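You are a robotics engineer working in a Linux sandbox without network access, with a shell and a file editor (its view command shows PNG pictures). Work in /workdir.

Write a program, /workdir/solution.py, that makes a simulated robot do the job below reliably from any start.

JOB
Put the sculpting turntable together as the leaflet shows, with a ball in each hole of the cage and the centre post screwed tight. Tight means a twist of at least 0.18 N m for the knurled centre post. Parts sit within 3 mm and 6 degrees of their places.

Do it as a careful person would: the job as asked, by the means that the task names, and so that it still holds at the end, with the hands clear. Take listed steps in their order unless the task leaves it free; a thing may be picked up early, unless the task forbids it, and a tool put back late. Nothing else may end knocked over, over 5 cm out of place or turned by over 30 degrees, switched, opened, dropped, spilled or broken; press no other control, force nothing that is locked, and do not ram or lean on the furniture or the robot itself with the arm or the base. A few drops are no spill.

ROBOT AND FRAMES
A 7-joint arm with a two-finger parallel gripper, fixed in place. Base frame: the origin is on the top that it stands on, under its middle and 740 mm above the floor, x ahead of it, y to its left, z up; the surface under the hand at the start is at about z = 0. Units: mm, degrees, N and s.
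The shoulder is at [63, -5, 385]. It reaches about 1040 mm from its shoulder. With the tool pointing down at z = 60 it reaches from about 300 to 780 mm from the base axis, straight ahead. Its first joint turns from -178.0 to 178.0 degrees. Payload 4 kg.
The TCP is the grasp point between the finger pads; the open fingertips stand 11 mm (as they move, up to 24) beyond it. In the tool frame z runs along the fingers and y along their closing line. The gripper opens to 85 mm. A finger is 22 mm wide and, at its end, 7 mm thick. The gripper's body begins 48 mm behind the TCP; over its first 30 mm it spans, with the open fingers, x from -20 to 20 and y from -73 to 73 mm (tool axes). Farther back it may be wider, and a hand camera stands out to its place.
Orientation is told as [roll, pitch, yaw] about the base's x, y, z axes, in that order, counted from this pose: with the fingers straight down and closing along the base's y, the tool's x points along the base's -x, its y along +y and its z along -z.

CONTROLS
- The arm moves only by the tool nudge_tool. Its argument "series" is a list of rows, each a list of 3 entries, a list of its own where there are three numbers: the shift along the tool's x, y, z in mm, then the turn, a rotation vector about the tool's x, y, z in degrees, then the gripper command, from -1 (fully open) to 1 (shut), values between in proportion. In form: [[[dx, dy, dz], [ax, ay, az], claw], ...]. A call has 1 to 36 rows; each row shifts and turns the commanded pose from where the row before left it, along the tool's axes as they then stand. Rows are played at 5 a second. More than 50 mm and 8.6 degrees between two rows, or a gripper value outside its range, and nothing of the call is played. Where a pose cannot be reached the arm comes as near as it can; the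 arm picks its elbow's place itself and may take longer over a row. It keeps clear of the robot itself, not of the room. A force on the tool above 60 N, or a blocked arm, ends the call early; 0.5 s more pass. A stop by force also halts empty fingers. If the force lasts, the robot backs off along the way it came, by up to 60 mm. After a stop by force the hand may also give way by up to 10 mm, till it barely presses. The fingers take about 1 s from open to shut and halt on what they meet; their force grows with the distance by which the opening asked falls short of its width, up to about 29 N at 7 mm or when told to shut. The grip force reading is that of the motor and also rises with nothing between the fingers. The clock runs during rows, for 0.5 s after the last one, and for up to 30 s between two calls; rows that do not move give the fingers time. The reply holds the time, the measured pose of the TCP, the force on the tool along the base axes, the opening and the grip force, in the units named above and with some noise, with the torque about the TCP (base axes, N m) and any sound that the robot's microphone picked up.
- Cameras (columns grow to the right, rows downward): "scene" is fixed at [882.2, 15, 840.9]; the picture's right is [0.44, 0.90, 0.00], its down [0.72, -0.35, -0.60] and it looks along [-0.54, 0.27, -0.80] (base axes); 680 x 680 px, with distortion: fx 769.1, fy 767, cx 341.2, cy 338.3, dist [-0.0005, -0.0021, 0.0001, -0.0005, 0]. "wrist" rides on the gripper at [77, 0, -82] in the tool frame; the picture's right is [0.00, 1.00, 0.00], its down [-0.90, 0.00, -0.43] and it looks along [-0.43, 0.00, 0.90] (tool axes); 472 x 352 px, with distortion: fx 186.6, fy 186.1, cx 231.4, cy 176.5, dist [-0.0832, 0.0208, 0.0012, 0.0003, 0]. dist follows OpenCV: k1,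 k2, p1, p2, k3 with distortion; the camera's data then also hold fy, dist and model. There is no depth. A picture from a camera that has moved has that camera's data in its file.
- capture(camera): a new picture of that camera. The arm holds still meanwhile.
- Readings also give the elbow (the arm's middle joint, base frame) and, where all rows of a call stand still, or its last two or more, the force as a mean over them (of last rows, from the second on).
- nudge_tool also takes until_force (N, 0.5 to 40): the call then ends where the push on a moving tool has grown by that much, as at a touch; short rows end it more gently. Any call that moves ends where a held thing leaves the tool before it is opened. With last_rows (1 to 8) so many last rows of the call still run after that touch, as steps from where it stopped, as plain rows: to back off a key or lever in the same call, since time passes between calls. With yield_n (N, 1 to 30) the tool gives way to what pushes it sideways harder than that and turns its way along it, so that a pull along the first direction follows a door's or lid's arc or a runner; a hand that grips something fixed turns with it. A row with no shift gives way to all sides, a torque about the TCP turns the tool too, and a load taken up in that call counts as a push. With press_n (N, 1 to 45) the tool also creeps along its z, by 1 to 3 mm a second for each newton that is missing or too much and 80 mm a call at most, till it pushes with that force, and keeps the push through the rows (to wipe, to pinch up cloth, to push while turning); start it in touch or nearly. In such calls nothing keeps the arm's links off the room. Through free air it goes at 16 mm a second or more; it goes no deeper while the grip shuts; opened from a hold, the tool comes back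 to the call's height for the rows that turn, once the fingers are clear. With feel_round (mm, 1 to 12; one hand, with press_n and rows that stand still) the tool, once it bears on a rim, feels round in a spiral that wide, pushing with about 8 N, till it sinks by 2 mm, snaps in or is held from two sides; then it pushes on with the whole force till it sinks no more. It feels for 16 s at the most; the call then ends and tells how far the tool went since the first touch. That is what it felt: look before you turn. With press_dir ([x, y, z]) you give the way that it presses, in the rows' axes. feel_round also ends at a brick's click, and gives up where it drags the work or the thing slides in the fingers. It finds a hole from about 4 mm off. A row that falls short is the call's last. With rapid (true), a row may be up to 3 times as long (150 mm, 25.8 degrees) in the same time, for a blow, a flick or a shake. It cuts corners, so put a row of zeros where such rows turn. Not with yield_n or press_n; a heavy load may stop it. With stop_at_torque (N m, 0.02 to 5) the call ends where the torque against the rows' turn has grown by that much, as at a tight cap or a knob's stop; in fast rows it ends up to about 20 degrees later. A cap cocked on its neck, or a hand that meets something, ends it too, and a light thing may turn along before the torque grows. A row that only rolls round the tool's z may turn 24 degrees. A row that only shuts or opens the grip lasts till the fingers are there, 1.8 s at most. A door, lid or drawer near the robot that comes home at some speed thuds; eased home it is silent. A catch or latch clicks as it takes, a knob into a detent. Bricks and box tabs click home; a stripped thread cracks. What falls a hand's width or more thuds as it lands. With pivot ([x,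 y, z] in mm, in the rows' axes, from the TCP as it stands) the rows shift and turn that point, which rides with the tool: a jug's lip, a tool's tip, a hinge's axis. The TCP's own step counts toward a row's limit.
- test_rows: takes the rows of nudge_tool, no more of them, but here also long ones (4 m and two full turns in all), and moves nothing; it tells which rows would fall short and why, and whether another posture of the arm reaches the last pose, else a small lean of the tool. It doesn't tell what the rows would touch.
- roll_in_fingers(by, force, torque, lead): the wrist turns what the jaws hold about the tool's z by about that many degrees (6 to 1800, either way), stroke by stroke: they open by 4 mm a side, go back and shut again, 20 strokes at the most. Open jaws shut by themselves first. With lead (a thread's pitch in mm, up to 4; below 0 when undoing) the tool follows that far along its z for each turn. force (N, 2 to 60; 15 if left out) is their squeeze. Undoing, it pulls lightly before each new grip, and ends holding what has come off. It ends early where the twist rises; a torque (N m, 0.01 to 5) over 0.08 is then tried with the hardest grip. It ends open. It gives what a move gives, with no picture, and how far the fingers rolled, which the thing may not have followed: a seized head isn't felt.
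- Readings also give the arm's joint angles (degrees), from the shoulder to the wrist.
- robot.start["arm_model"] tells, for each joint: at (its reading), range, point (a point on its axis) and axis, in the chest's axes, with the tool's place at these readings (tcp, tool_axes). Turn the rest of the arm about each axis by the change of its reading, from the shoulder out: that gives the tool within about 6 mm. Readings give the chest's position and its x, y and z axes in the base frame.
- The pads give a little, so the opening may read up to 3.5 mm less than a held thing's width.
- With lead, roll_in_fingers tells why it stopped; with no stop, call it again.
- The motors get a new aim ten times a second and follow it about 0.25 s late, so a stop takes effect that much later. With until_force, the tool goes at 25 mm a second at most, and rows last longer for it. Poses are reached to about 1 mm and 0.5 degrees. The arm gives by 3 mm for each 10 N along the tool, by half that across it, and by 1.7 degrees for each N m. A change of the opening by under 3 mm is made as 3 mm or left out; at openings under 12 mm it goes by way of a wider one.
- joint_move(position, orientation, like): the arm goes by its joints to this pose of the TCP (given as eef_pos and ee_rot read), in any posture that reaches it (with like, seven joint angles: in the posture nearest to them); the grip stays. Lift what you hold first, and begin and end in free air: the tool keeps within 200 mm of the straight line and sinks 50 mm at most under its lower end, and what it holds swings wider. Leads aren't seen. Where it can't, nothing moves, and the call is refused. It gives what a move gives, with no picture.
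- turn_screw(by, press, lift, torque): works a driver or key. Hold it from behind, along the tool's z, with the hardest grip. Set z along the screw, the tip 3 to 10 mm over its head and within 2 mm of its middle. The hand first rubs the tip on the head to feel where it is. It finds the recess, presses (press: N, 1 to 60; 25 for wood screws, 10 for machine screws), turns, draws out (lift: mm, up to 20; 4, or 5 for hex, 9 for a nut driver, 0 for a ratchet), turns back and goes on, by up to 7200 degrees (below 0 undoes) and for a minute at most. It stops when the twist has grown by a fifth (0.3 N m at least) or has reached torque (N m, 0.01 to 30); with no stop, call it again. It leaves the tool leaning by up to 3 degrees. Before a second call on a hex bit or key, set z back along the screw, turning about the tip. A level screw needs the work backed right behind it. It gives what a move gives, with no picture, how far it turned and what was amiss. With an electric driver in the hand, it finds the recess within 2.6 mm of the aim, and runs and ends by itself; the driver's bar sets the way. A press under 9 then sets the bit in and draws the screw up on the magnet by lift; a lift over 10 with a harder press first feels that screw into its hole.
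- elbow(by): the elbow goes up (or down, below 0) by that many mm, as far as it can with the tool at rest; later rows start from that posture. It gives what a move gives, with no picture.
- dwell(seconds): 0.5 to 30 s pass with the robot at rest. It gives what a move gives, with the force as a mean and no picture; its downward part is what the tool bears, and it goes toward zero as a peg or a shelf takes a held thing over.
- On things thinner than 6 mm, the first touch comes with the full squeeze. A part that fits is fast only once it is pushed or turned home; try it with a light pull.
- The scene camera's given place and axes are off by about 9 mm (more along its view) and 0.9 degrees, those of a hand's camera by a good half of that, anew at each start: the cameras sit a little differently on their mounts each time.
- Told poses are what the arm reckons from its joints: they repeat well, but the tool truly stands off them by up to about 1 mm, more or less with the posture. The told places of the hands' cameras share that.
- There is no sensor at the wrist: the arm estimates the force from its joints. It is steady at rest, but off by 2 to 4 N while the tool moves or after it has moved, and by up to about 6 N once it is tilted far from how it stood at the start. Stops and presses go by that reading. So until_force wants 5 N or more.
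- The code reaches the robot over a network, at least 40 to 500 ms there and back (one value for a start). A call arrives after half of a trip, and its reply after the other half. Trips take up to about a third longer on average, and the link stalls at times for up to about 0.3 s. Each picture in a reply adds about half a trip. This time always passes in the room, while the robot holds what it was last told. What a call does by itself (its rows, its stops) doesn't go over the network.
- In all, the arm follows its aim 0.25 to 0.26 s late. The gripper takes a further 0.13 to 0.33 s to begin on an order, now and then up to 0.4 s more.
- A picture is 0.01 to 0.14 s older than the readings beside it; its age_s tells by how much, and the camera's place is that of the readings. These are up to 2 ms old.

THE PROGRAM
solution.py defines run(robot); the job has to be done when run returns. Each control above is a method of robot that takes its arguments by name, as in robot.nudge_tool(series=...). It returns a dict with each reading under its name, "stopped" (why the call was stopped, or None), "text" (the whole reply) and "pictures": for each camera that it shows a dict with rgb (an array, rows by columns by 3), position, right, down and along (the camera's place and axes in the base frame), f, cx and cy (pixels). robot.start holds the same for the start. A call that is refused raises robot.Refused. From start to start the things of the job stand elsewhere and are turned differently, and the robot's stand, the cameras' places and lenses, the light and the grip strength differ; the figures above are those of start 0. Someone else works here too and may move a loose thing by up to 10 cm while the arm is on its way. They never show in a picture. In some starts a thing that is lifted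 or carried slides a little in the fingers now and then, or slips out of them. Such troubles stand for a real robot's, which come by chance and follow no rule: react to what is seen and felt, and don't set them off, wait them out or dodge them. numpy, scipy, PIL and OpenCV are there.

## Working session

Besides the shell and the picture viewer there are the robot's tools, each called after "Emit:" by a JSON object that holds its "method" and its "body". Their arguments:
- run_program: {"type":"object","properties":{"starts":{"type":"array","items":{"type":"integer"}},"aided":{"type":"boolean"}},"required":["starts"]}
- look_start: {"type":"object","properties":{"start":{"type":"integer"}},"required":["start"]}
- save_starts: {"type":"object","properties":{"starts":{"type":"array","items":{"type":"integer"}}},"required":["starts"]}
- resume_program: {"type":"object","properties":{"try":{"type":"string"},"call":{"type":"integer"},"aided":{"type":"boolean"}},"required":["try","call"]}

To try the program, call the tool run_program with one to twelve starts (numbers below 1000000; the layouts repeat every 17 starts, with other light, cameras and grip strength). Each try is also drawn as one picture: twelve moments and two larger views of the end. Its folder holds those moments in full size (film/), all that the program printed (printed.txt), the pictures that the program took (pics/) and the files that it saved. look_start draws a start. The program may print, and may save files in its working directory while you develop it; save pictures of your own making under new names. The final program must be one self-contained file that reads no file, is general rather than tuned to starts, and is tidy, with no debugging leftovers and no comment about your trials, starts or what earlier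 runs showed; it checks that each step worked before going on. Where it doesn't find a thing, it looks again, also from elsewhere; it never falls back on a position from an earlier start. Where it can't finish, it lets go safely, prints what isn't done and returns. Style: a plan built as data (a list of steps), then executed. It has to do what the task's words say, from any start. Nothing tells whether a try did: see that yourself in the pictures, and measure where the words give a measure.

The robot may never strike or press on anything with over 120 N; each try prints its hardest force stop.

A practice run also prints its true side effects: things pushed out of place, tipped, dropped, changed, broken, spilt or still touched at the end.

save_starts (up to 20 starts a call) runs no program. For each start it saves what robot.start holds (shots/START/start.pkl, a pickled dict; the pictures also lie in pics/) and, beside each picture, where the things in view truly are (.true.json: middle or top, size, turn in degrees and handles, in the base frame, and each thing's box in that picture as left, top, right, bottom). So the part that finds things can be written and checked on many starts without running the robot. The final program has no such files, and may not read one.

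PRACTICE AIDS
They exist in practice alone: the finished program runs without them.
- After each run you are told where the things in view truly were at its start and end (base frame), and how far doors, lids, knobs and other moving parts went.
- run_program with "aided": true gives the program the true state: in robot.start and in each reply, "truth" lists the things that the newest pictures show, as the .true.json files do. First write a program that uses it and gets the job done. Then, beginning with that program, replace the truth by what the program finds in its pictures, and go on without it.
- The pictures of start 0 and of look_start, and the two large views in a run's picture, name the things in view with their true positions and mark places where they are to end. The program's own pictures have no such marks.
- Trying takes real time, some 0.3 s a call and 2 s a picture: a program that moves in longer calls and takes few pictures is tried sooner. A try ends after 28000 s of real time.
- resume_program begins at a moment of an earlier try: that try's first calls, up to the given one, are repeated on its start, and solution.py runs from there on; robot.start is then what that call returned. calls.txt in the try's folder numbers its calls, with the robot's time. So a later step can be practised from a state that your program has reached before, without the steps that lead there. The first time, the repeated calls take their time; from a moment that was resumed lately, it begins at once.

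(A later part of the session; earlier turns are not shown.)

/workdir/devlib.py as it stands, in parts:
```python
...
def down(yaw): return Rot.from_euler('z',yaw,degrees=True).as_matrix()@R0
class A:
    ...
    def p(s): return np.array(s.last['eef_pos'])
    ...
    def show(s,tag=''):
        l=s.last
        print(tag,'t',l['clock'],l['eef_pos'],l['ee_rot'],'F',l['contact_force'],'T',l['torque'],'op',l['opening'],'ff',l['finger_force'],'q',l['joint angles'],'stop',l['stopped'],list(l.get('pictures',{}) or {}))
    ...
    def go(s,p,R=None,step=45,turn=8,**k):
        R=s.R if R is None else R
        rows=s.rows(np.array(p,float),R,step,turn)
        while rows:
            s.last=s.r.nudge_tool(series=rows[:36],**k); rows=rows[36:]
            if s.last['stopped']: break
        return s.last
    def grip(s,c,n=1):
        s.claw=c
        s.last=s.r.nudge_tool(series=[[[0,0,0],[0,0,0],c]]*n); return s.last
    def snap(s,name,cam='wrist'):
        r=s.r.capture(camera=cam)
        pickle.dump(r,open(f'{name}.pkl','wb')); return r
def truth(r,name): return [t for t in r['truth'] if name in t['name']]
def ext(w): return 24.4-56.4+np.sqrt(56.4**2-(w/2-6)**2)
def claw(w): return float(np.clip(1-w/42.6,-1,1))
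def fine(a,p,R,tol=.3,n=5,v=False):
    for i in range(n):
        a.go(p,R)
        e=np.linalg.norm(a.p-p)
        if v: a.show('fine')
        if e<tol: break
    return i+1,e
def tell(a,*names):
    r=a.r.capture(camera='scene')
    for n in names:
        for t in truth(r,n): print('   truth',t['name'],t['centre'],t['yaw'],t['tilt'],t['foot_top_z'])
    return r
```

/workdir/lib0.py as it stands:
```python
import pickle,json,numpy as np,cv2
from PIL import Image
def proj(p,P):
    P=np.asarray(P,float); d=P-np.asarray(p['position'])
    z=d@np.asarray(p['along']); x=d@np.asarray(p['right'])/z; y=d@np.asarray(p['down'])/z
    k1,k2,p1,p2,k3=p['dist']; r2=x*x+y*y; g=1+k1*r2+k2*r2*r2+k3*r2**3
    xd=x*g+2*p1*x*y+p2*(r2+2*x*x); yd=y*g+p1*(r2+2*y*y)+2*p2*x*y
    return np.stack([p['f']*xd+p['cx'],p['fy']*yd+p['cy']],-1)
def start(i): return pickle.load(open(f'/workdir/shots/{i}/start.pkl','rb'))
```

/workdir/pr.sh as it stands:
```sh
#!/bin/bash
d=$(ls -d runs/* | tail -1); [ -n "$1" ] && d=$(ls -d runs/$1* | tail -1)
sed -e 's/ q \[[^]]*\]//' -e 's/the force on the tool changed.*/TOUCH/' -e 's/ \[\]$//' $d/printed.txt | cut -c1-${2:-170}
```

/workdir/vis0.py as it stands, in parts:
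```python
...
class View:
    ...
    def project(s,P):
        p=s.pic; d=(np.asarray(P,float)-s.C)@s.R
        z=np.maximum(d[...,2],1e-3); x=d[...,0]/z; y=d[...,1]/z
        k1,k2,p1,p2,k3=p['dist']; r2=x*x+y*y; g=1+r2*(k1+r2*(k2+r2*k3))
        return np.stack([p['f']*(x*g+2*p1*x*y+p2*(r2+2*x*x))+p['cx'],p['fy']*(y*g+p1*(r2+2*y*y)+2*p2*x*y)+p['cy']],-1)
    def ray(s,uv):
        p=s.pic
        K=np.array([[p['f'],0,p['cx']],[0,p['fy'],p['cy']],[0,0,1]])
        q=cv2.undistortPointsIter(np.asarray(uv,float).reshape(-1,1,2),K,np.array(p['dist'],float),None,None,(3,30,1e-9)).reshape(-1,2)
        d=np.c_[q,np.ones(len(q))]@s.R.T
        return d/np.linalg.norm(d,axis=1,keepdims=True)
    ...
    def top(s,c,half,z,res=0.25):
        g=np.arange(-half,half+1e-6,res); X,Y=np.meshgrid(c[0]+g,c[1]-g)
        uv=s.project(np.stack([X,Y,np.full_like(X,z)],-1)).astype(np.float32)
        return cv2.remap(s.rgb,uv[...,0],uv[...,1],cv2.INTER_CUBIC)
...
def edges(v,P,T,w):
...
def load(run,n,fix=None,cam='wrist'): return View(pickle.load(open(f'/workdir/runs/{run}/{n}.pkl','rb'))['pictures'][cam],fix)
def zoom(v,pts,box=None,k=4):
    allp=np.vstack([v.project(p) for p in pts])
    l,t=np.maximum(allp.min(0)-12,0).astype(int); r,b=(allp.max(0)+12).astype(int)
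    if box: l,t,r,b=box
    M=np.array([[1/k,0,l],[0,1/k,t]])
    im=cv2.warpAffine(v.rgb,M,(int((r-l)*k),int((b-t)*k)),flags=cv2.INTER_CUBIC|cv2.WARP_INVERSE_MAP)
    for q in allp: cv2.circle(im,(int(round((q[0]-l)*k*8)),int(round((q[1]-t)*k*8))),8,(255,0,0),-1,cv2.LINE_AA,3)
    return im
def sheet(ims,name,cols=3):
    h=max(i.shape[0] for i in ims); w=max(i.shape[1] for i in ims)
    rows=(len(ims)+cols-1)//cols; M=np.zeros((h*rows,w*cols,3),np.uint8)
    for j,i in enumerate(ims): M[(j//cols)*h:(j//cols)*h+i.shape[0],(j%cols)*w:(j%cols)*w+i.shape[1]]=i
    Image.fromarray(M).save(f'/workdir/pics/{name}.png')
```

View /workdir/pics/a.png

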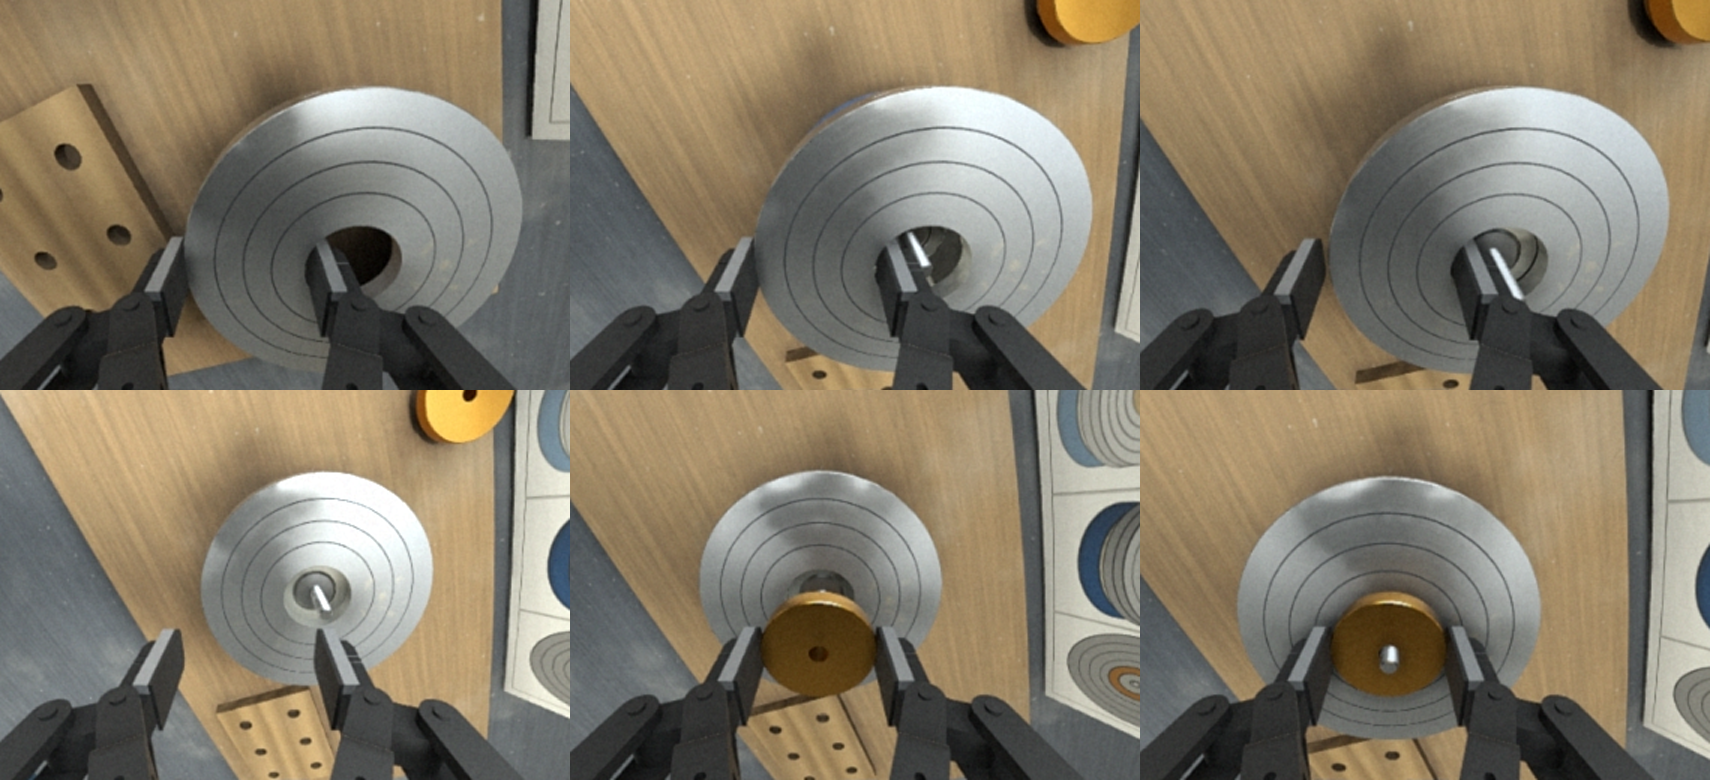

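```bash
cd /workdir
python3 -c "
from vis0 import *
from lib0 import start
ims=[]
for i in [0,6,7,13,8,11]:
    v=View(start(i)['pictures']['scene'])
    im=v.top([50,150],350,100,1.25)
    for g in range(-300,401,100):
        x=int((g-50+350)/1.25); cv2.line(im,(x,0),(x,560),(255,0,0),1); cv2.putText(im,str(g),(x+2,12),0,.4,(255,255,0))
    for g in range(-200,501,100):
        y=int((150+350-g)/1.25); cv2.line(im,(0,y),(560,y),(255,0,0),1); cv2.putText(im,str(g),(2,y-2),0,.4,(255,255,0))
    ims.append(im)
sheet(ims,'a')
"
```

```text
(no output)
```

View /workdir/pics/a.png

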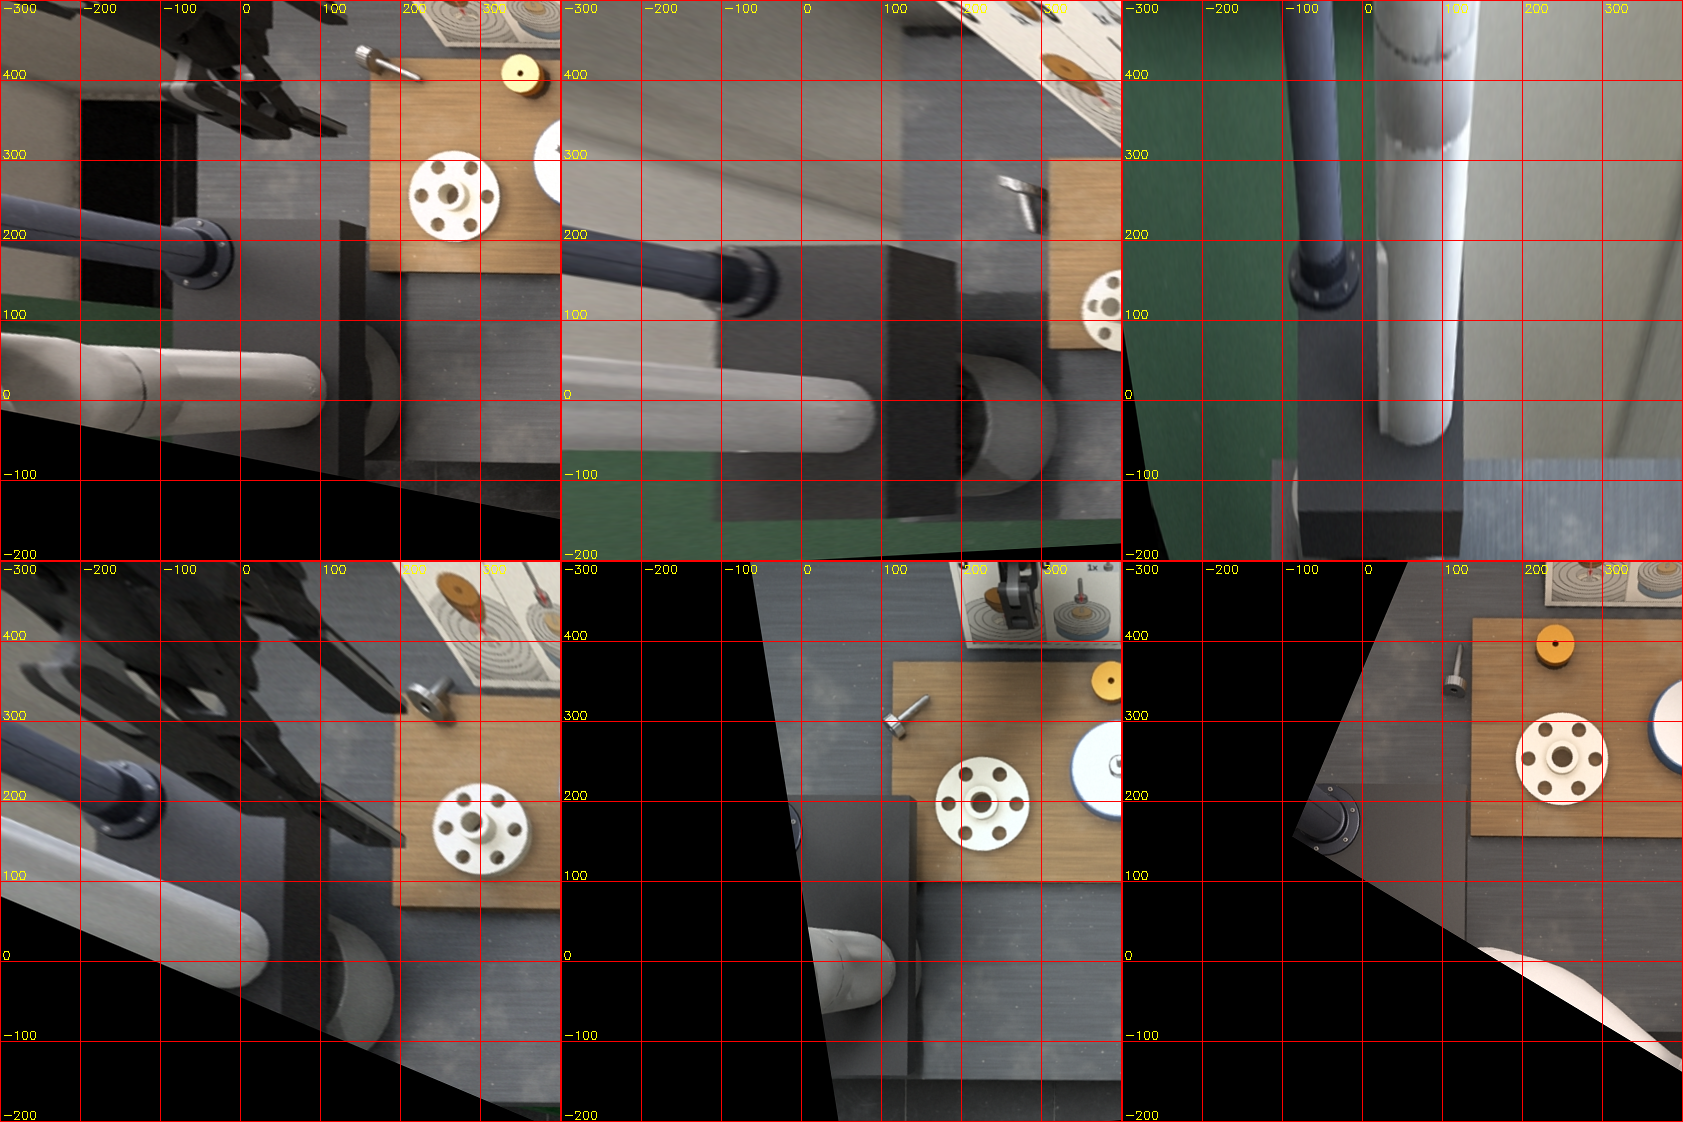

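```bash
cd /workdir
python3 -c "
from vis0 import *
from lib0 import start
F={0:(380,318),1:(430,268),4:(430,318),6:(430,268),13:(430,268),11:(430,318),10:(430,268),2:(430,268),8:(380,268),9:(430,268),3:(430,218)}
def tri(obs):
    A=np.zeros((3,3));b=np.zeros(3)
    for i,uv in obs.items():
        v=View(start(i)['pictures']['scene']); d=v.ray([uv])[0]; C=v.C-np.r_[F[i],0]
        M=np.eye(3)-np.outer(d,d); A+=M; b+=M@C
    return np.linalg.solve(A,b).round()
print('leaf top left',tri({1:(430,92),4:(417,231),6:(496,193),13:(411,126),11:(47,83),0:(531,55)}))
print('leaf bottom left',tri({1:(358,270),4:(357,383),6:(406,353),13:(341,297),11:(158,295),0:(423,232)}))
print('sill left',tri({4:(155,260),1:(98,27),10:(83,75)}))
ims=[]
for i in [4,6,7,13,10,12]:
    s=start(i); v=View(s['pictures']['scene']); p=np.array(s['eef_pos'])
    d=v.C-p
    ax=0 if abs(d[1])>.6*abs(d[0]) else 1
    g=np.arange(-150,150,.75); h=np.arange(330,-30,-.75); G,H=np.meshgrid(g,h)
    P=np.stack([p[0]+G*(ax==0),p[1]+G*(ax==1),p[2]+H],-1)
    uv=v.project(P).astype(np.float32); im=cv2.remap(v.rgb,uv[...,0],uv[...,1],cv2.INTER_CUBIC)
    for k in range(-150,151,50):
        x=int((k+150)/.75); cv2.line(im,(x,0),(x,480),(255,0,0),1); cv2.putText(im,'xy'[ax]+str(k),(x+2,12),0,.4,(255,255,0))
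    for k in range(0,301,50):
        y=int((330-k)/.75); cv2.line(im,(0,y),(560,y),(255,0,0),1); cv2.putText(im,str(k),(2,y-2),0,.4,(255,255,0))
    ims.append(im)
sheet(ims[1:4]+ims[4:5],'a',4)
"
```

```text
leaf top left [-201.  305.  276.]
leaf bottom left [-201.  161.   21.]
sill left [-1396.   393.   101.]
```

View /workdir/pics/a.png

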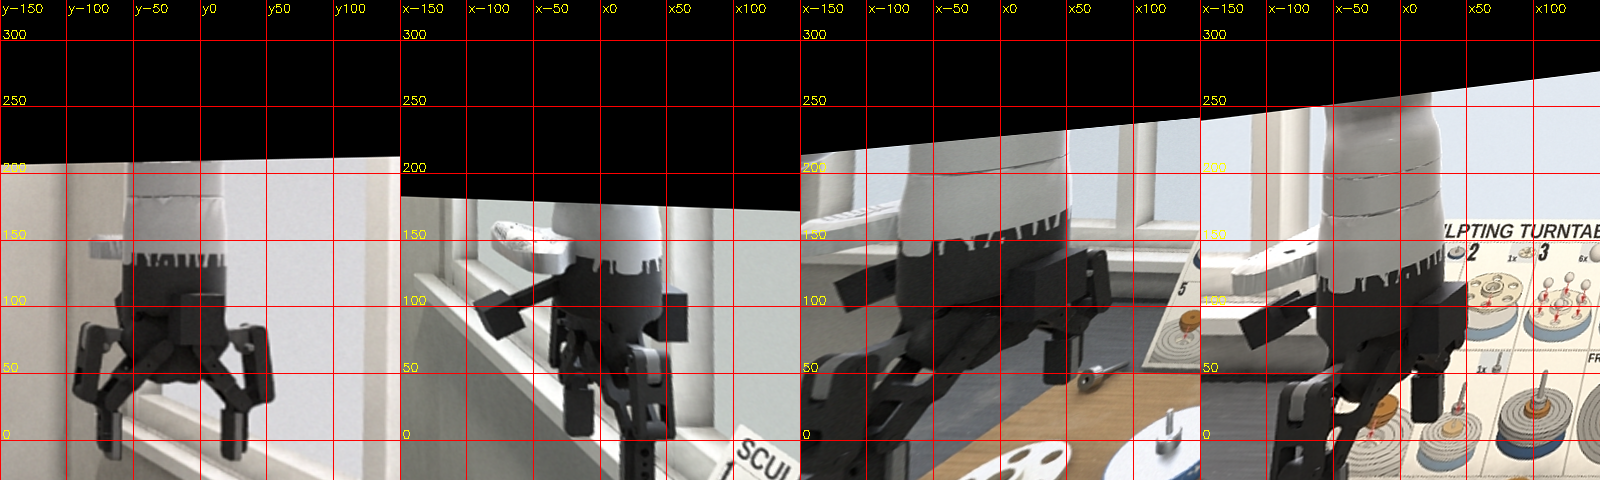

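```bash
cd /workdir
cat > solution.py <<'E'
import sys,os
sys.path.insert(0,'/workdir')
from devlib import *
def run(robot):
    a=A(robot); a.last=robot.dwell(seconds=.5); a.claw=1
    a.grip(claw(64)); a.go(a.p+[0,0,60],step=10); a.snap('bush_done')
    c=np.array([115.,451.])
    a.claw=-1
    for k,(yaw,z) in enumerate([(-20,70),(-80,70),(-140,70),(-200,70),(-200,150)]):
        R=down(yaw); p=np.r_[c,z]-R[:,0]*30
        if k==0: a.go([*p[:2],150],R)
        a.go(p,R); a.show(); r=a.snap(f'post{k}'); print(truth(r,'post'))
E
```

```text
(no output)
```

Emit:
{"method": "resume_program", "body": {"try": "006_start0", "call": 211, "aided": true}}

```text
start 0: the program ran to its end; ended at 268 s after 15 calls; force stops 0; side effects: none; picture: runs/007_start0/film.png
truly, at the start (base frame, mm): white ball cage middle [195.0, 273.0, 20.0], turned 0.0 degrees; steel ball middle [515.0, 218.0, 31.0], turned 0.0 degrees; steel ball middle [560.0, 218.0, 31.0], turned 0.0 degrees; steel ball middle [605.0, 218.0, 31.0], turned 0.0 degrees; steel ball middle [515.0, 268.0, 31.0], turned 0.0 degrees; steel ball middle [560.0, 268.0, 31.0], turned 0.0 degrees; steel ball middle [605.0, 268.0, 31.0], turned 0.0 degrees; aluminium turntable plate middle [569.0, 381.0, 22.0], turned -15.0 degrees; bronze bush middle [298.0, 437.0, 23.0], turned -4.0 degrees; knurled centre post middle [113.0, 447.0, 23.0], turned -20.0 degrees; blue turntable foot middle [380.0, 318.0, 48.0], turned 0.0 degrees; turntable parts board middle [380.0, 318.0, 12.0], turned 0.0 degrees; turntable leaflet middle [380.0, 585.0, 133.0], turned 0.0 degrees
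truly, at the end (base frame, mm): aluminium turntable plate middle [381.0, 317.0, 53.0], turned -14.0 degrees; bronze bush middle [381.0, 318.0, 62.0], turned 66.0 degrees; knurled centre post middle [115.0, 451.0, 23.0], turned 42.0 degrees; turntable leaflet middle [380.0, 585.0, 133.0], turned 0.0 degrees; blue turntable foot middle [380.0, 318.0, 48.0], turned 0.0 degrees; turntable parts board middle [380.0, 318.0, 12.0], turned 0.0 degrees
 t 258.1 [144.4, 441.7, 69.8] [0.1, 0.1, -19.8] F [0.3, -1.3, 1.0] T [0.16, 0.03, 0.15] op 85.2 ff 0.0 q [73.8, 49.0, -7.8, 106.1, 13.5, 25.7, 69.1] stop None []
[{'name': 'knurled centre post', 'centre': [115.0, 451.0, 23.0], 'size': [32.0, 32.0, 70.0], 'yaw': 42.0, 'tilt': 100, 'foot_top_z': [-4.0, 49.0]}]
 t 260.8 [120.3, 421.1, 69.9] [0.0, 0.2, -80.1] F [0.9, 0.4, 0.0] T [-0.17, 0.14, 0.01] op 85.2 ff 0.1 q [85.0, 47.0, 4.9, 111.4, -9.9, 21.7, 27.4] stop None []
[{'name': 'knurled centre post', 'centre': [115.0, 451.0, 23.0], 'size': [32.0, 32.0, 70.0], 'yaw': 42.0, 'tilt': 100, 'foot_top_z': [-4.0, 49.0]}]
 t 263.3 [91.3, 431.8, 69.7] [0.1, 0.0, -139.9] F [1.9, -2.7, 0.7] T [0.4, 0.2, 0.11] op 85.2 ff 0.0 q [99.2, 48.7, 19.8, 110.0, -33.8, 27.1, -14.9] stop None []
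[{'name': 'knurled centre post', 'centre': [115.0, 451.0, 23.0], 'size': [32.0, 32.0, 70.0], 'yaw': 42.0, 'tilt': 100, 'foot_top_z': [-4.0, 49.0]}]
 t 266.0 [86.8, 461.4, 69.4] [-0.1, 0.0, 159.7] F [0.8, -1.6, 0.8] T [0.2, 0.02, 0.02] op 85.2 ff 0.0 q [109.2, 53.9, 35.2, 104.6, -49.1, 37.9, -64.6] stop None []
[{'name': 'knurled centre post', 'centre': [115.0, 451.0, 23.0], 'size': [32.0, 32.0, 70.0], 'yaw': 42.0, 'tilt': 100, 'foot_top_z': [-4.0, 49.0]}]
 t 267.5 [87.2, 461.1, 150.9] [0.1, 0.3, 160.3] F [0.4, -0.7, -0.1] T [-0.11, -0.05, -0.02] op 85.2 ff 0.1 q [111.8, 44.7, 39.4, 103.3, -37.9, 46.2, -72.9] stop None []
[{'name': 'knurled centre post', 'centre': [115.0, 451.0, 23.0], 'size': [32.0, 32.0, 70.0], 'yaw': 42.0, 'tilt': 100, 'foot_top_z': [-4.0, 49.0]}]
```

```bash
cd /workdir; tail -2 runs/007_start0/calls.txt; cat > geo2.py <<'E'
from vis0 import *
fix=np.load('fix0.npy')
ims=[]
for k in range(5):
    v=load('007_start0',f'post{k}',fix); u=v.project([115,451,23.]); print(u)
    ims.append(zoom(v,[np.array([[115,451,23.]])],(u[0]-55,u[1]-55,u[0]+55,u[1]+55),k=4))
v=load('007_start0','bush_done',fix); u=v.project([380,318,74.])
ims.append(zoom(v,[np.array([[380,318,74.],[380,318,84]])],(u[0]-55,u[1]-55,u[0]+55,u[1]+55),k=4))
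sheet(ims,'a')
E
python3 geo2.py
```

```text
225 267.5 s nudge_tool
226 267.7 s capture
[224.9605804  155.07806446]
[226.57278288 154.29851638]
[226.26452597 153.55075351]
[224.1700128  154.82695781]
[226.7775302  132.95066114]
```

View /workdir/pics/a.png

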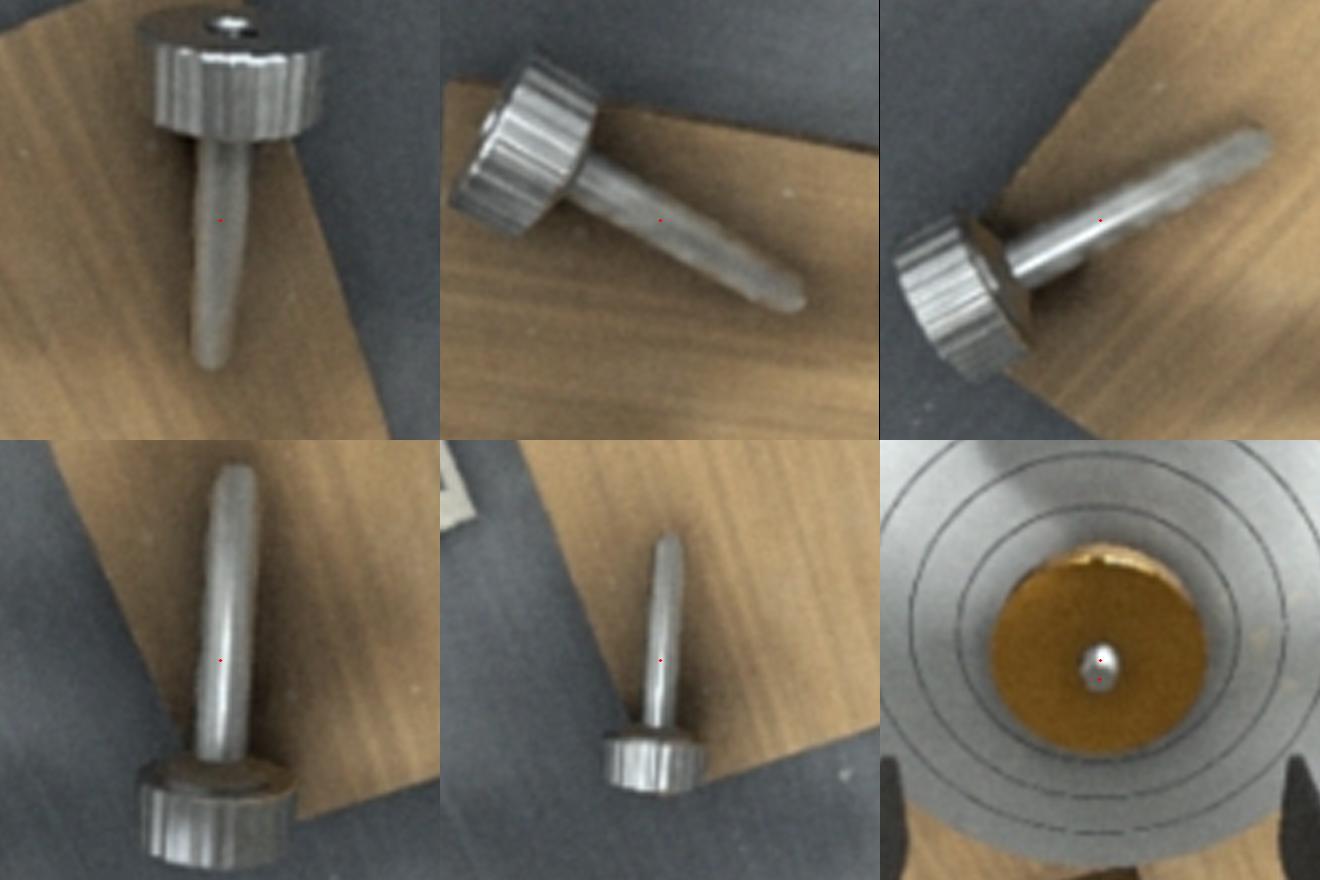

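```bash
cd /workdir; cat > geo3.py <<'E'
from vis0 import *
fix=np.load('fix0.npy')
V=[load('007_start0',f'post{k}',fix) for k in range(5)]
def contour(x,C):
    c=x[:3]; h,t=np.radians(x[3:5]); rh,hh,rp,s1,rt,L=x[5:]
    a=np.array([np.sin(t)*np.cos(h),np.sin(t)*np.sin(h),np.cos(t)]); b=c-35*a
    d=C-b; d=d-a*(d@a); D=np.linalg.norm(d); u=d/D; w=np.cross(a,u)
    P=[];T=[]
    for sg in (1,-1):
        for s0,s2,r0,r2,n in ((1,hh-1,rh,rh,6),(hh+12,s1,rp,rp,14),(s1+1,L-1,rp,rt,4)):
            s=np.linspace(s0,s2,n); r=np.linspace(r0,r2,n)
            P.append(b+s[:,None]*a+r[:,None]*(sg*w*np.sqrt(1-(r0/D)**2)+u*r0/D)); T.append(np.tile(a,(n,1)))
    g=np.linspace(-1.2,1.2,16)[:,None]
    for s,r in ((0,rh),(hh,rh)):
        P.append(b+s*a+r*(np.cos(g)*u+np.sin(g)*w)); T.append(-np.sin(g)*u+np.cos(g)*w)
    P.append(np.array([b+L*a]*3)); T.append(np.array([w]*3))
    return np.vstack(P),np.vstack(T)
x=np.array([115,451,23,-24,100,16,14,5,60,3.3,70.]); x0=x.copy()
for w in (4,3,2,2,1.5):
    obs=[edges(v,*contour(x,v.C),w) for v in V]
    f=lambda x:np.concatenate([((v.project(contour(x,v.C)[0])-q)*n).sum(1)[ok] for v,(q,n,ok) in zip(V,obs)]+[(x-x0)[5:]*.2])
    s=least_squares(f,x,loss='cauchy',f_scale=w/4); x=s.x; print(x.round(2),np.median(abs(s.fun)))
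sheet([zoom(v,[contour(x,v.C)[0]],k=4) for v in V[:4]],'a',4)
E
python3 geo3.py
```

```text
[114.85 450.51  23.83 -24.24  98.27  14.86  13.11   3.89  60.69   2.9
  69.76] 0.42181855257537826
[114.73 450.57  23.72 -24.4   98.5   14.76  13.15   3.9   60.1    2.61
  70.2 ] 0.3399051846234287
[114.65 450.55  23.6  -24.41  98.79  14.75  13.14   4.01  60.12   2.41
  70.47] 0.3313937795754308
[114.66 450.56  23.63 -24.41  98.72  14.72  13.15   4.01  59.97   2.41
  70.36] 0.34402013983528634
[114.72 450.5   23.72 -24.43  98.46  14.76  13.13   3.94  59.96   2.34
  70.22] 0.3244171403530326
```

View /workdir/pics/a.png

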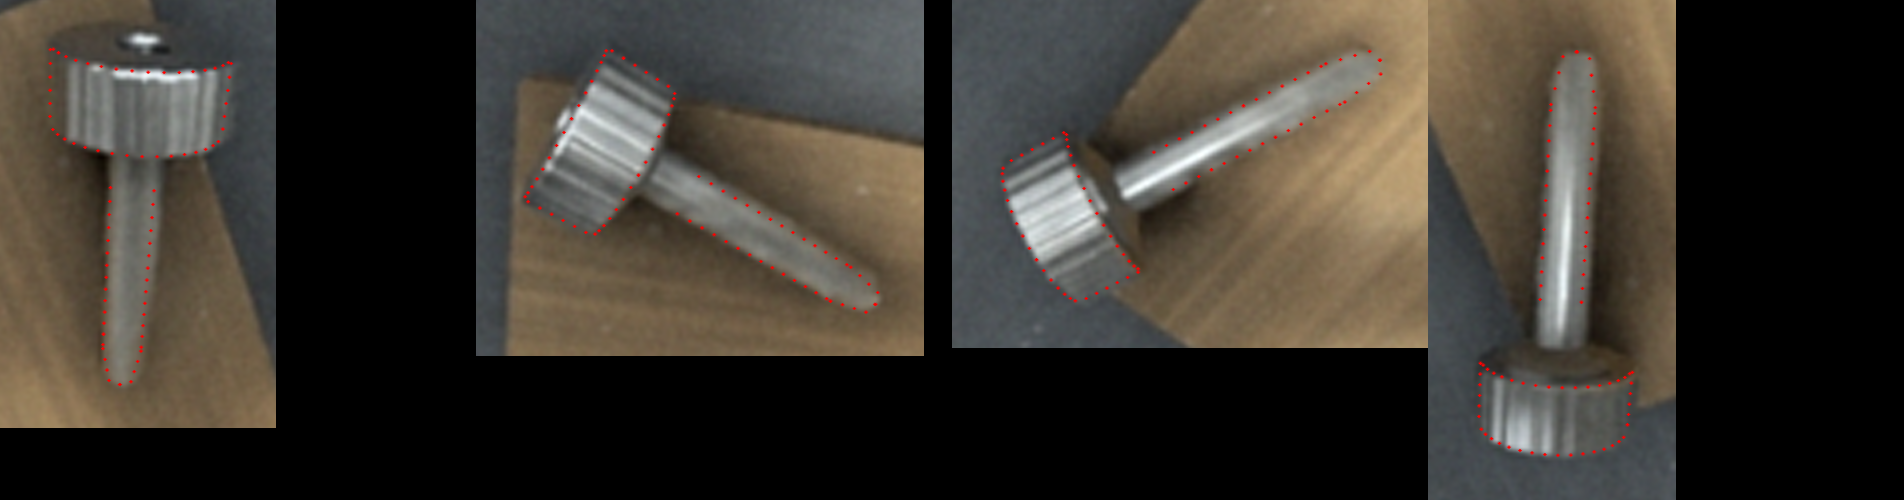

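```bash
cd /workdir
cat > solution.py <<'E'
import sys,os
sys.path.insert(0,'/workdir')
from devlib import *
def lean(yaw,l): return down(yaw)@Rot.from_euler('y',l,degrees=True).as_matrix()
def run(robot):
    a=A(robot); a.last=robot.dwell(seconds=.5); a.claw=claw(30)
    c=np.array([114.7,450.5,23.]); h,t=np.radians([-24.4,100])
    ax=np.array([np.sin(t)*np.cos(h),np.sin(t)*np.sin(h),np.cos(t)])
    lam=10
    R=lean(-24.4+180,-lam); print(R.round(2))
    G=c-2*ax
    d=(G[2]-13.5-11*np.sin(np.radians(lam)))/np.cos(np.radians(lam))
    p=G-R[:,2]*(24.3-d); print('d',d,p)
    a.go(p-R[:,2]*60,R); a.show()
    r=robot.test_rows(series=[[[0,0,60],[0,0,0],0],[[0,0,-160],[0,0,0],0],[[0,0,0],[0,0,170],0],[[0,0,0],[0,0,170],0],[[900,0,0],[0,0,0],0]]); print(r)
    fine(a,p-R[:,2]*20,R,.6); a.snap('pre')
    a.go(p,R,step=2,until_force=6); a.show('in')
    a.grip(1); a.show('grip'); a.snap('grip')
    a.go(a.p+[0,0,110],R,step=25); a.show('lift'); a.snap('lift'); tell(a,'post')
    spot=np.array([560,243,24.]); b=np.degrees(np.arctan2(243,500))
    a.go([400,200,170],down(b-180),turn=6); a.show()
    R2=lean(b-180,65); print(R2.round(2))
    axt=R.T@ax; bt=R.T@(c-35*ax-p)
    ax2=R2@axt; rho=np.arccos(ax2[2]); print('rho',np.degrees(rho))
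    q=spot+[0,0,16*np.sin(rho)]-R2@bt
    a.go(q+[0,0,80],R2,turn=6); a.show('leaned'); tell(a,'post')
    a.go(q+[0,0,10],R2,step=15); a.show('low');
    a.go(q-[0,0,4],R2,step=2,until_force=6); a.show('touch'); print(q); a.snap('touch');a.snap('touch_s','scene'); tell(a,'post')
    a.grip(claw(26),3); a.show('open'); a.snap('open'); tell(a,'post')
    a.go(a.p-R2[:,2]*50+[0,0,20],R2,step=10); a.show('back'); tell(a,'post')
    a.go(a.p+[0,0,90],R2); a.go([560,243,150],down(b-180)); a.snap('stand'); tell(a,'post')
E
```

```text
(no output)
```

Emit:
{"method": "resume_program", "body": {"try": "007_start0", "call": 226, "aided": true}}

```text
start 0: the program ran to its end; ended at 301 s after 28 calls; force stops 0; side effects: none; picture: runs/008_start0/film.png
truly, at the start (base frame, mm): white ball cage middle [195.0, 273.0, 20.0], turned 0.0 degrees; steel ball middle [515.0, 218.0, 31.0], turned 0.0 degrees; steel ball middle [560.0, 218.0, 31.0], turned 0.0 degrees; steel ball middle [605.0, 218.0, 31.0], turned 0.0 degrees; steel ball middle [515.0, 268.0, 31.0], turned 0.0 degrees; steel ball middle [560.0, 268.0, 31.0], turned 0.0 degrees; steel ball middle [605.0, 268.0, 31.0], turned 0.0 degrees; aluminium turntable plate middle [569.0, 381.0, 22.0], turned -15.0 degrees; bronze bush middle [298.0, 437.0, 23.0], turned -4.0 degrees; knurled centre post middle [113.0, 447.0, 23.0], turned -20.0 degrees; blue turntable foot middle [380.0, 318.0, 48.0], turned 0.0 degrees; turntable parts board middle [380.0, 318.0, 12.0], turned 0.0 degrees; turntable leaflet middle [380.0, 585.0, 133.0], turned 0.0 degrees
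truly, at the end (base frame, mm): aluminium turntable plate middle [380.0, 317.0, 53.0], turned -14.0 degrees; bronze bush middle [381.0, 318.0, 62.0], turned 66.0 degrees; knurled centre post middle [559.0, 243.0, 59.0], turned -176.0 degrees; turntable parts board middle [380.0, 318.0, 12.0], turned 0.0 degrees; blue turntable foot middle [380.0, 318.0, 48.0], turned 0.0 degrees; yellow t-shirt middle [875.0, 316.0, 35.0], its own corners (two of the hem, then the upper outer ends) [[871.0, 236.0, 2.0], [852.0, 312.0, 1.0], [973.0, 333.0, 1.0], [802.0, 256.0, 3.0]], the middle of its top edge [928.0, 408.0, 2.0], 17% lying open; turntable leaflet middle [380.0, 585.0, 133.0], turned 0.0 degrees
ize': [136.0, 136.0, 72.0], 'yaw': 0.0, 'tilt': 0, 'foot_top_z': [12.0, 84.0]}, {'name': 'turntable parts board', 'centre': [380.0, 318.0, 12.0], 'size': [620.0, 300.0, 24.0], 'yaw': 0.0, 'tilt': 0, 'foot_top_z': [0.0, 24.0]}], 'pictures': {}}
in t 274.3 [116.0, 450.0, 38.5] [0.0, -10.1, 155.7] F [-0.2, 0.2, 1.3] T [-0.14, 0.07, 0.14] op 29.6 ff 0.0 q [89.9, 54.2, 20.5, 108.3, -59.5, 31.0, -47.2] stop None []
grip t 276.1 [115.7, 449.7, 39.0] [-0.1, -10.1, 155.7] F [0.2, 0.6, 0.8] T [-0.12, 0.07, 0.19] op 10.0 ff 29.0 q [89.9, 54.1, 20.5, 108.4, -59.4, 31.0, -47.3] stop None []
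lift t 278.1 [115.5, 449.6, 149.4] [-0.1, -10.1, 155.7] F [0.8, -1.2, -1.1] T [0.06, 0.13, 0.06] op 10.0 ff 28.7 q [97.2, 41.5, 31.6, 108.0, -46.5, 44.0, -60.2] stop None []
   truth knurled centre post [114.0, 450.0, 132.0] 42.0 100 [106.0, 159.0]
 t 281.3 [400.0, 198.8, 169.8] [-0.1, -0.2, -154.2] F [0.2, -0.4, -0.3] T [-0.1, -0.05, 0.11] op 10.0 ff 28.4 q [48.1, 33.3, 25.3, 115.6, -23.5, 36.2, 18.6] stop None []
[[ 0.38  0.44  0.82]
 [ 0.18 -0.9   0.4 ]
 [ 0.91  0.   -0.42]]
rho 25.000000000000004
leaned t 284.3 [559.1, 243.6, 148.0] [0.1, 65.1, -154.0] F [1.2, 0.6, -2.7] T [-0.2, -0.17, -0.16] op 10.0 ff 28.5 q [16.4, 64.2, -11.8, 135.3, -0.6, -83.8, 11.5] stop None []
   truth knurled centre post [573.0, 251.0, 142.0] -179.0 25 [101.0, 183.0]
low t 286.3 [559.1, 242.0, 77.1] [0.3, 65.0, -153.8] F [1.2, 2.2, -1.6] T [-0.38, 0.05, -0.41] op 9.6 ff 28.3 q [17.1, 76.2, -9.7, 129.6, 1.8, -89.9, 11.4] stop None []
touch t 288.6 [559.7, 242.7, 67.4] [0.2, 65.0, -153.9] F [0.1, 1.2, -0.5] T [-0.28, -0.04, -0.4] op 9.6 ff 28.9 q [17.2, 77.6, -9.5, 128.4, 2.0, -90.2, 11.3] stop stopped in row 7: the force on the tool changed by as much as was asked; the commanded pose now lies on the row's line, as far along as the tool got []
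[559.30530755 242.66237947  67.53353456]
   truth knurled centre post [574.0, 250.0, 62.0] -179.0 25 [21.0, 103.0]
open t 291.5 [559.7, 242.7, 67.4] [0.2, 65.1, -153.9] F [0.0, 1.4, -0.8] T [-0.31, -0.06, -0.4] op 25.6 ff 0.0 q [17.2, 77.6, -9.5, 128.4, 2.0, -90.2, 11.3] stop None []
   truth knurled centre post [559.0, 243.0, 59.0] -176.0 0 [24.0, 94.0]
back t 294.2 [518.6, 222.8, 108.9] [0.2, 65.0, -153.9] F [1.3, 1.3, -1.4] T [-0.19, -0.03, -0.29] op 25.6 ff 0.0 q [17.0, 75.1, -9.9, 139.5, 1.6, -98.7, 11.6] stop None []
   truth knurled centre post [559.0, 243.0, 59.0] -176.0 0 [24.0, 94.0]
   truth knurled centre post [559.0, 243.0, 59.0] -176.0 0 [24.0, 94.0]
```

```bash
cd /workdir; ./pr.sh 008 900; python3 -c "
from vis0 import *
ims=[load('008_start0',n).rgb[60:300,100:360] for n in ['pre','lift','touch','open','stand']]+[load('008_start0','touch_s',cam='scene').rgb[330:570,200:460]]
sheet([cv2.resize(i,None,fx=1.6,fy=1.6,interpolation=cv2.INTER_CUBIC) for i in ims],'a')
"
```

```text
[[ 0.9  -0.41 -0.16]
 [-0.41 -0.91  0.07]
 [-0.17  0.   -0.98]]
d 8.059609986538392 [115.4745352  450.14865525  39.34095835]
 t 270.2 [124.1, 446.4, 98.4] [0.2, -10.0, 155.8] F [1.6, -0.1, 0.6] T [-0.04, 0.21, 0.14] op 34.4 ff 1.6 stop None
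{'stopped': None, 'text': "would fall short: row 3, 4, 5 (row 3: the arm would meet the robot's body; short by 0.0 mm and 41.0 degrees; no clear posture reaches the last pose from here)", 'would fall short': "row 3, 4, 5 (row 3: the arm would meet the robot's body; short by 0.0 mm and 41.0 degrees; no clear posture reaches the last pose from here)", 'truth': [{'name': 'aluminium turntable plate', 'centre': [381.0, 317.0, 53.0], 'size': [144.0, 144.0, 20.0], 'yaw': -14.0, 'tilt': 0, 'foot_top_z': [43.0, 63.0]}, {'name': 'bronze bush', 'centre': [381.0, 318.0, 62.0], 'size': [52.0, 52.0, 22.0], 'yaw': 66.0, 'tilt': 0, 'foot_top_z': [51.0, 74.0]}, {'name': 'knurled centre post', 'centre': [115.0, 451.0, 23.0], 'size': [32.0, 32.0, 70.0], 'yaw': 42.0, 'tilt': 100, 'foot_top_z': [-4.0, 49.0]}, {'name': 'turntable leaflet', 'centre': [380.0, 585.0, 133.0], 'size': [420.0, 193.0, 265.0], 'yaw':
in t 274.3 [116.0, 450.0, 38.5] [0.0, -10.1, 155.7] F [-0.2, 0.2, 1.3] T [-0.14, 0.07, 0.14] op 29.6 ff 0.0 stop None
grip t 276.1 [115.7, 449.7, 39.0] [-0.1, -10.1, 155.7] F [0.2, 0.6, 0.8] T [-0.12, 0.07, 0.19] op 10.0 ff 29.0 stop None
lift t 278.1 [115.5, 449.6, 149.4] [-0.1, -10.1, 155.7] F [0.8, -1.2, -1.1] T [0.06, 0.13, 0.06] op 10.0 ff 28.7 stop None
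   truth knurled centre post [114.0, 450.0, 132.0] 42.0 100 [106.0, 159.0]
 t 281.3 [400.0, 198.8, 169.8] [-0.1, -0.2, -154.2] F [0.2, -0.4, -0.3] T [-0.1, -0.05, 0.11] op 10.0 ff 28.4 stop None
[[ 0.38  0.44  0.82]
 [ 0.18 -0.9   0.4 ]
 [ 0.91  0.   -0.42]]
rho 25.000000000000004
leaned t 284.3 [559.1, 243.6, 148.0] [0.1, 65.1, -154.0] F [1.2, 0.6, -2.7] T [-0.2, -0.17, -0.16] op 10.0 ff 28.5 stop None
   truth knurled centre post [573.0, 251.0, 142.0] -179.0 25 [101.0, 183.0]
low t 286.3 [559.1, 242.0, 77.1] [0.3, 65.0, -153.8] F [1.2, 2.2, -1.6] T [-0.38, 0.05, -0.41] op 9.6 ff 28.3 stop None
touch t 288.6 [559.7, 242.7, 67.4] [0.2, 65.0, -153.9] F [0.1, 1.2, -0.5] T [-0.28, -0.04, -0.4] op 9.6 ff 28.9 stop stopped in row 7: TOUCH
[559.30530755 242.66237947  67.53353456]
   truth knurled centre post [574.0, 250.0, 62.0] -179.0 25 [21.0, 103.0]
open t 291.5 [559.7, 242.7, 67.4] [0.2, 65.1, -153.9] F [0.0, 1.4, -0.8] T [-0.31, -0.06, -0.4] op 25.6 ff 0.0 stop None
   truth knurled centre post [559.0, 243.0, 59.0] -176.0 0 [24.0, 94.0]
back t 294.2 [518.6, 222.8, 108.9] [0.2, 65.0, -153.9] F [1.3, 1.3, -1.4] T [-0.19, -0.03, -0.29] op 25.6 ff 0.0 stop None
   truth knurled centre post [559.0, 243.0, 59.0] -176.0 0 [24.0, 94.0]
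   truth knurled centre post [559.0, 243.0, 59.0] -176.0 0 [24.0, 94.0]
```

View /workdir/pics/a.png

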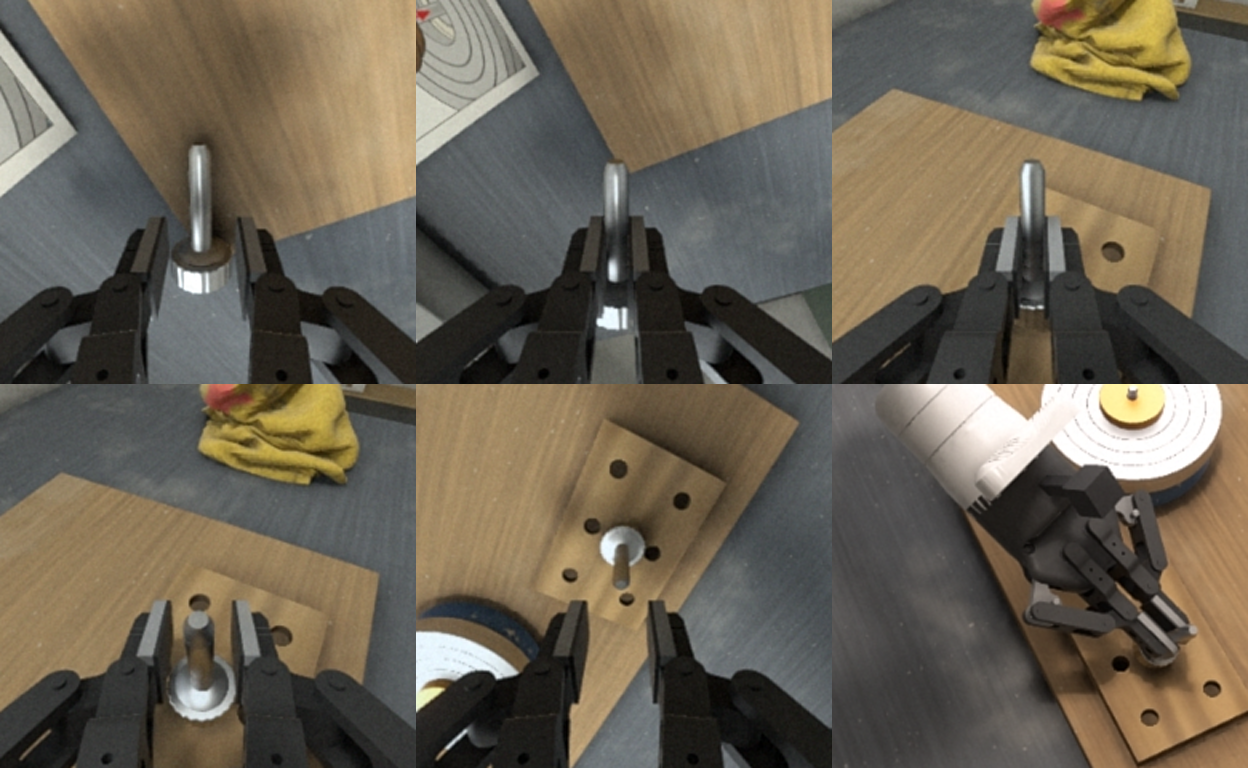

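```bash
cd /workdir
tail -1 runs/008_start0/calls.txt; cat > solution.py <<'E'
import sys,os
sys.path.insert(0,'/workdir')
from devlib import *
def run(robot):
    a=A(robot); a.last=robot.dwell(seconds=.5); a.claw=claw(46)
    c=np.array([559.3,242.8]); R=down(-154)
    fine(a,np.r_[c,75],R,.6)
    a.go([*c,27+ext(32)],R,step=2,until_force=6); a.show('in')
    a.grip(1); a.show('grip'); a.snap('grip')
    a.go([*c,130],R,step=25); a.show('lift'); tell(a,'post')
    c=np.array([380,318.]); R=down(-140)
    a.go([*c,130],R); fine(a,np.r_[c,116],R,.5); a.show('over'); a.snap('over'); tell(a,'post')
    a.go([*c,100],R,step=1.5,until_force=6); a.show('touch'); a.snap('touch');tell(a,'post')
    for k in range(2):
        a.last=robot.nudge_tool(series=[[[0,0,0],[0,0,20],1]]*5,press_n=5,stop_at_torque=.15); a.show('turn')
    tell(a,'post')
    for k in range(4):
        a.last=robot.roll_in_fingers(by=900,force=20,torque=.3,lead=1.25); a.show('roll'); print(a.last['text'].split('chest axes')[1][50:]); print({k:v for k,v in a.last.items() if k not in('text','truth')}.keys()); tell(a,'post','bush')
    a.snap('end')
E
```

```text
254 300.8 s capture
```

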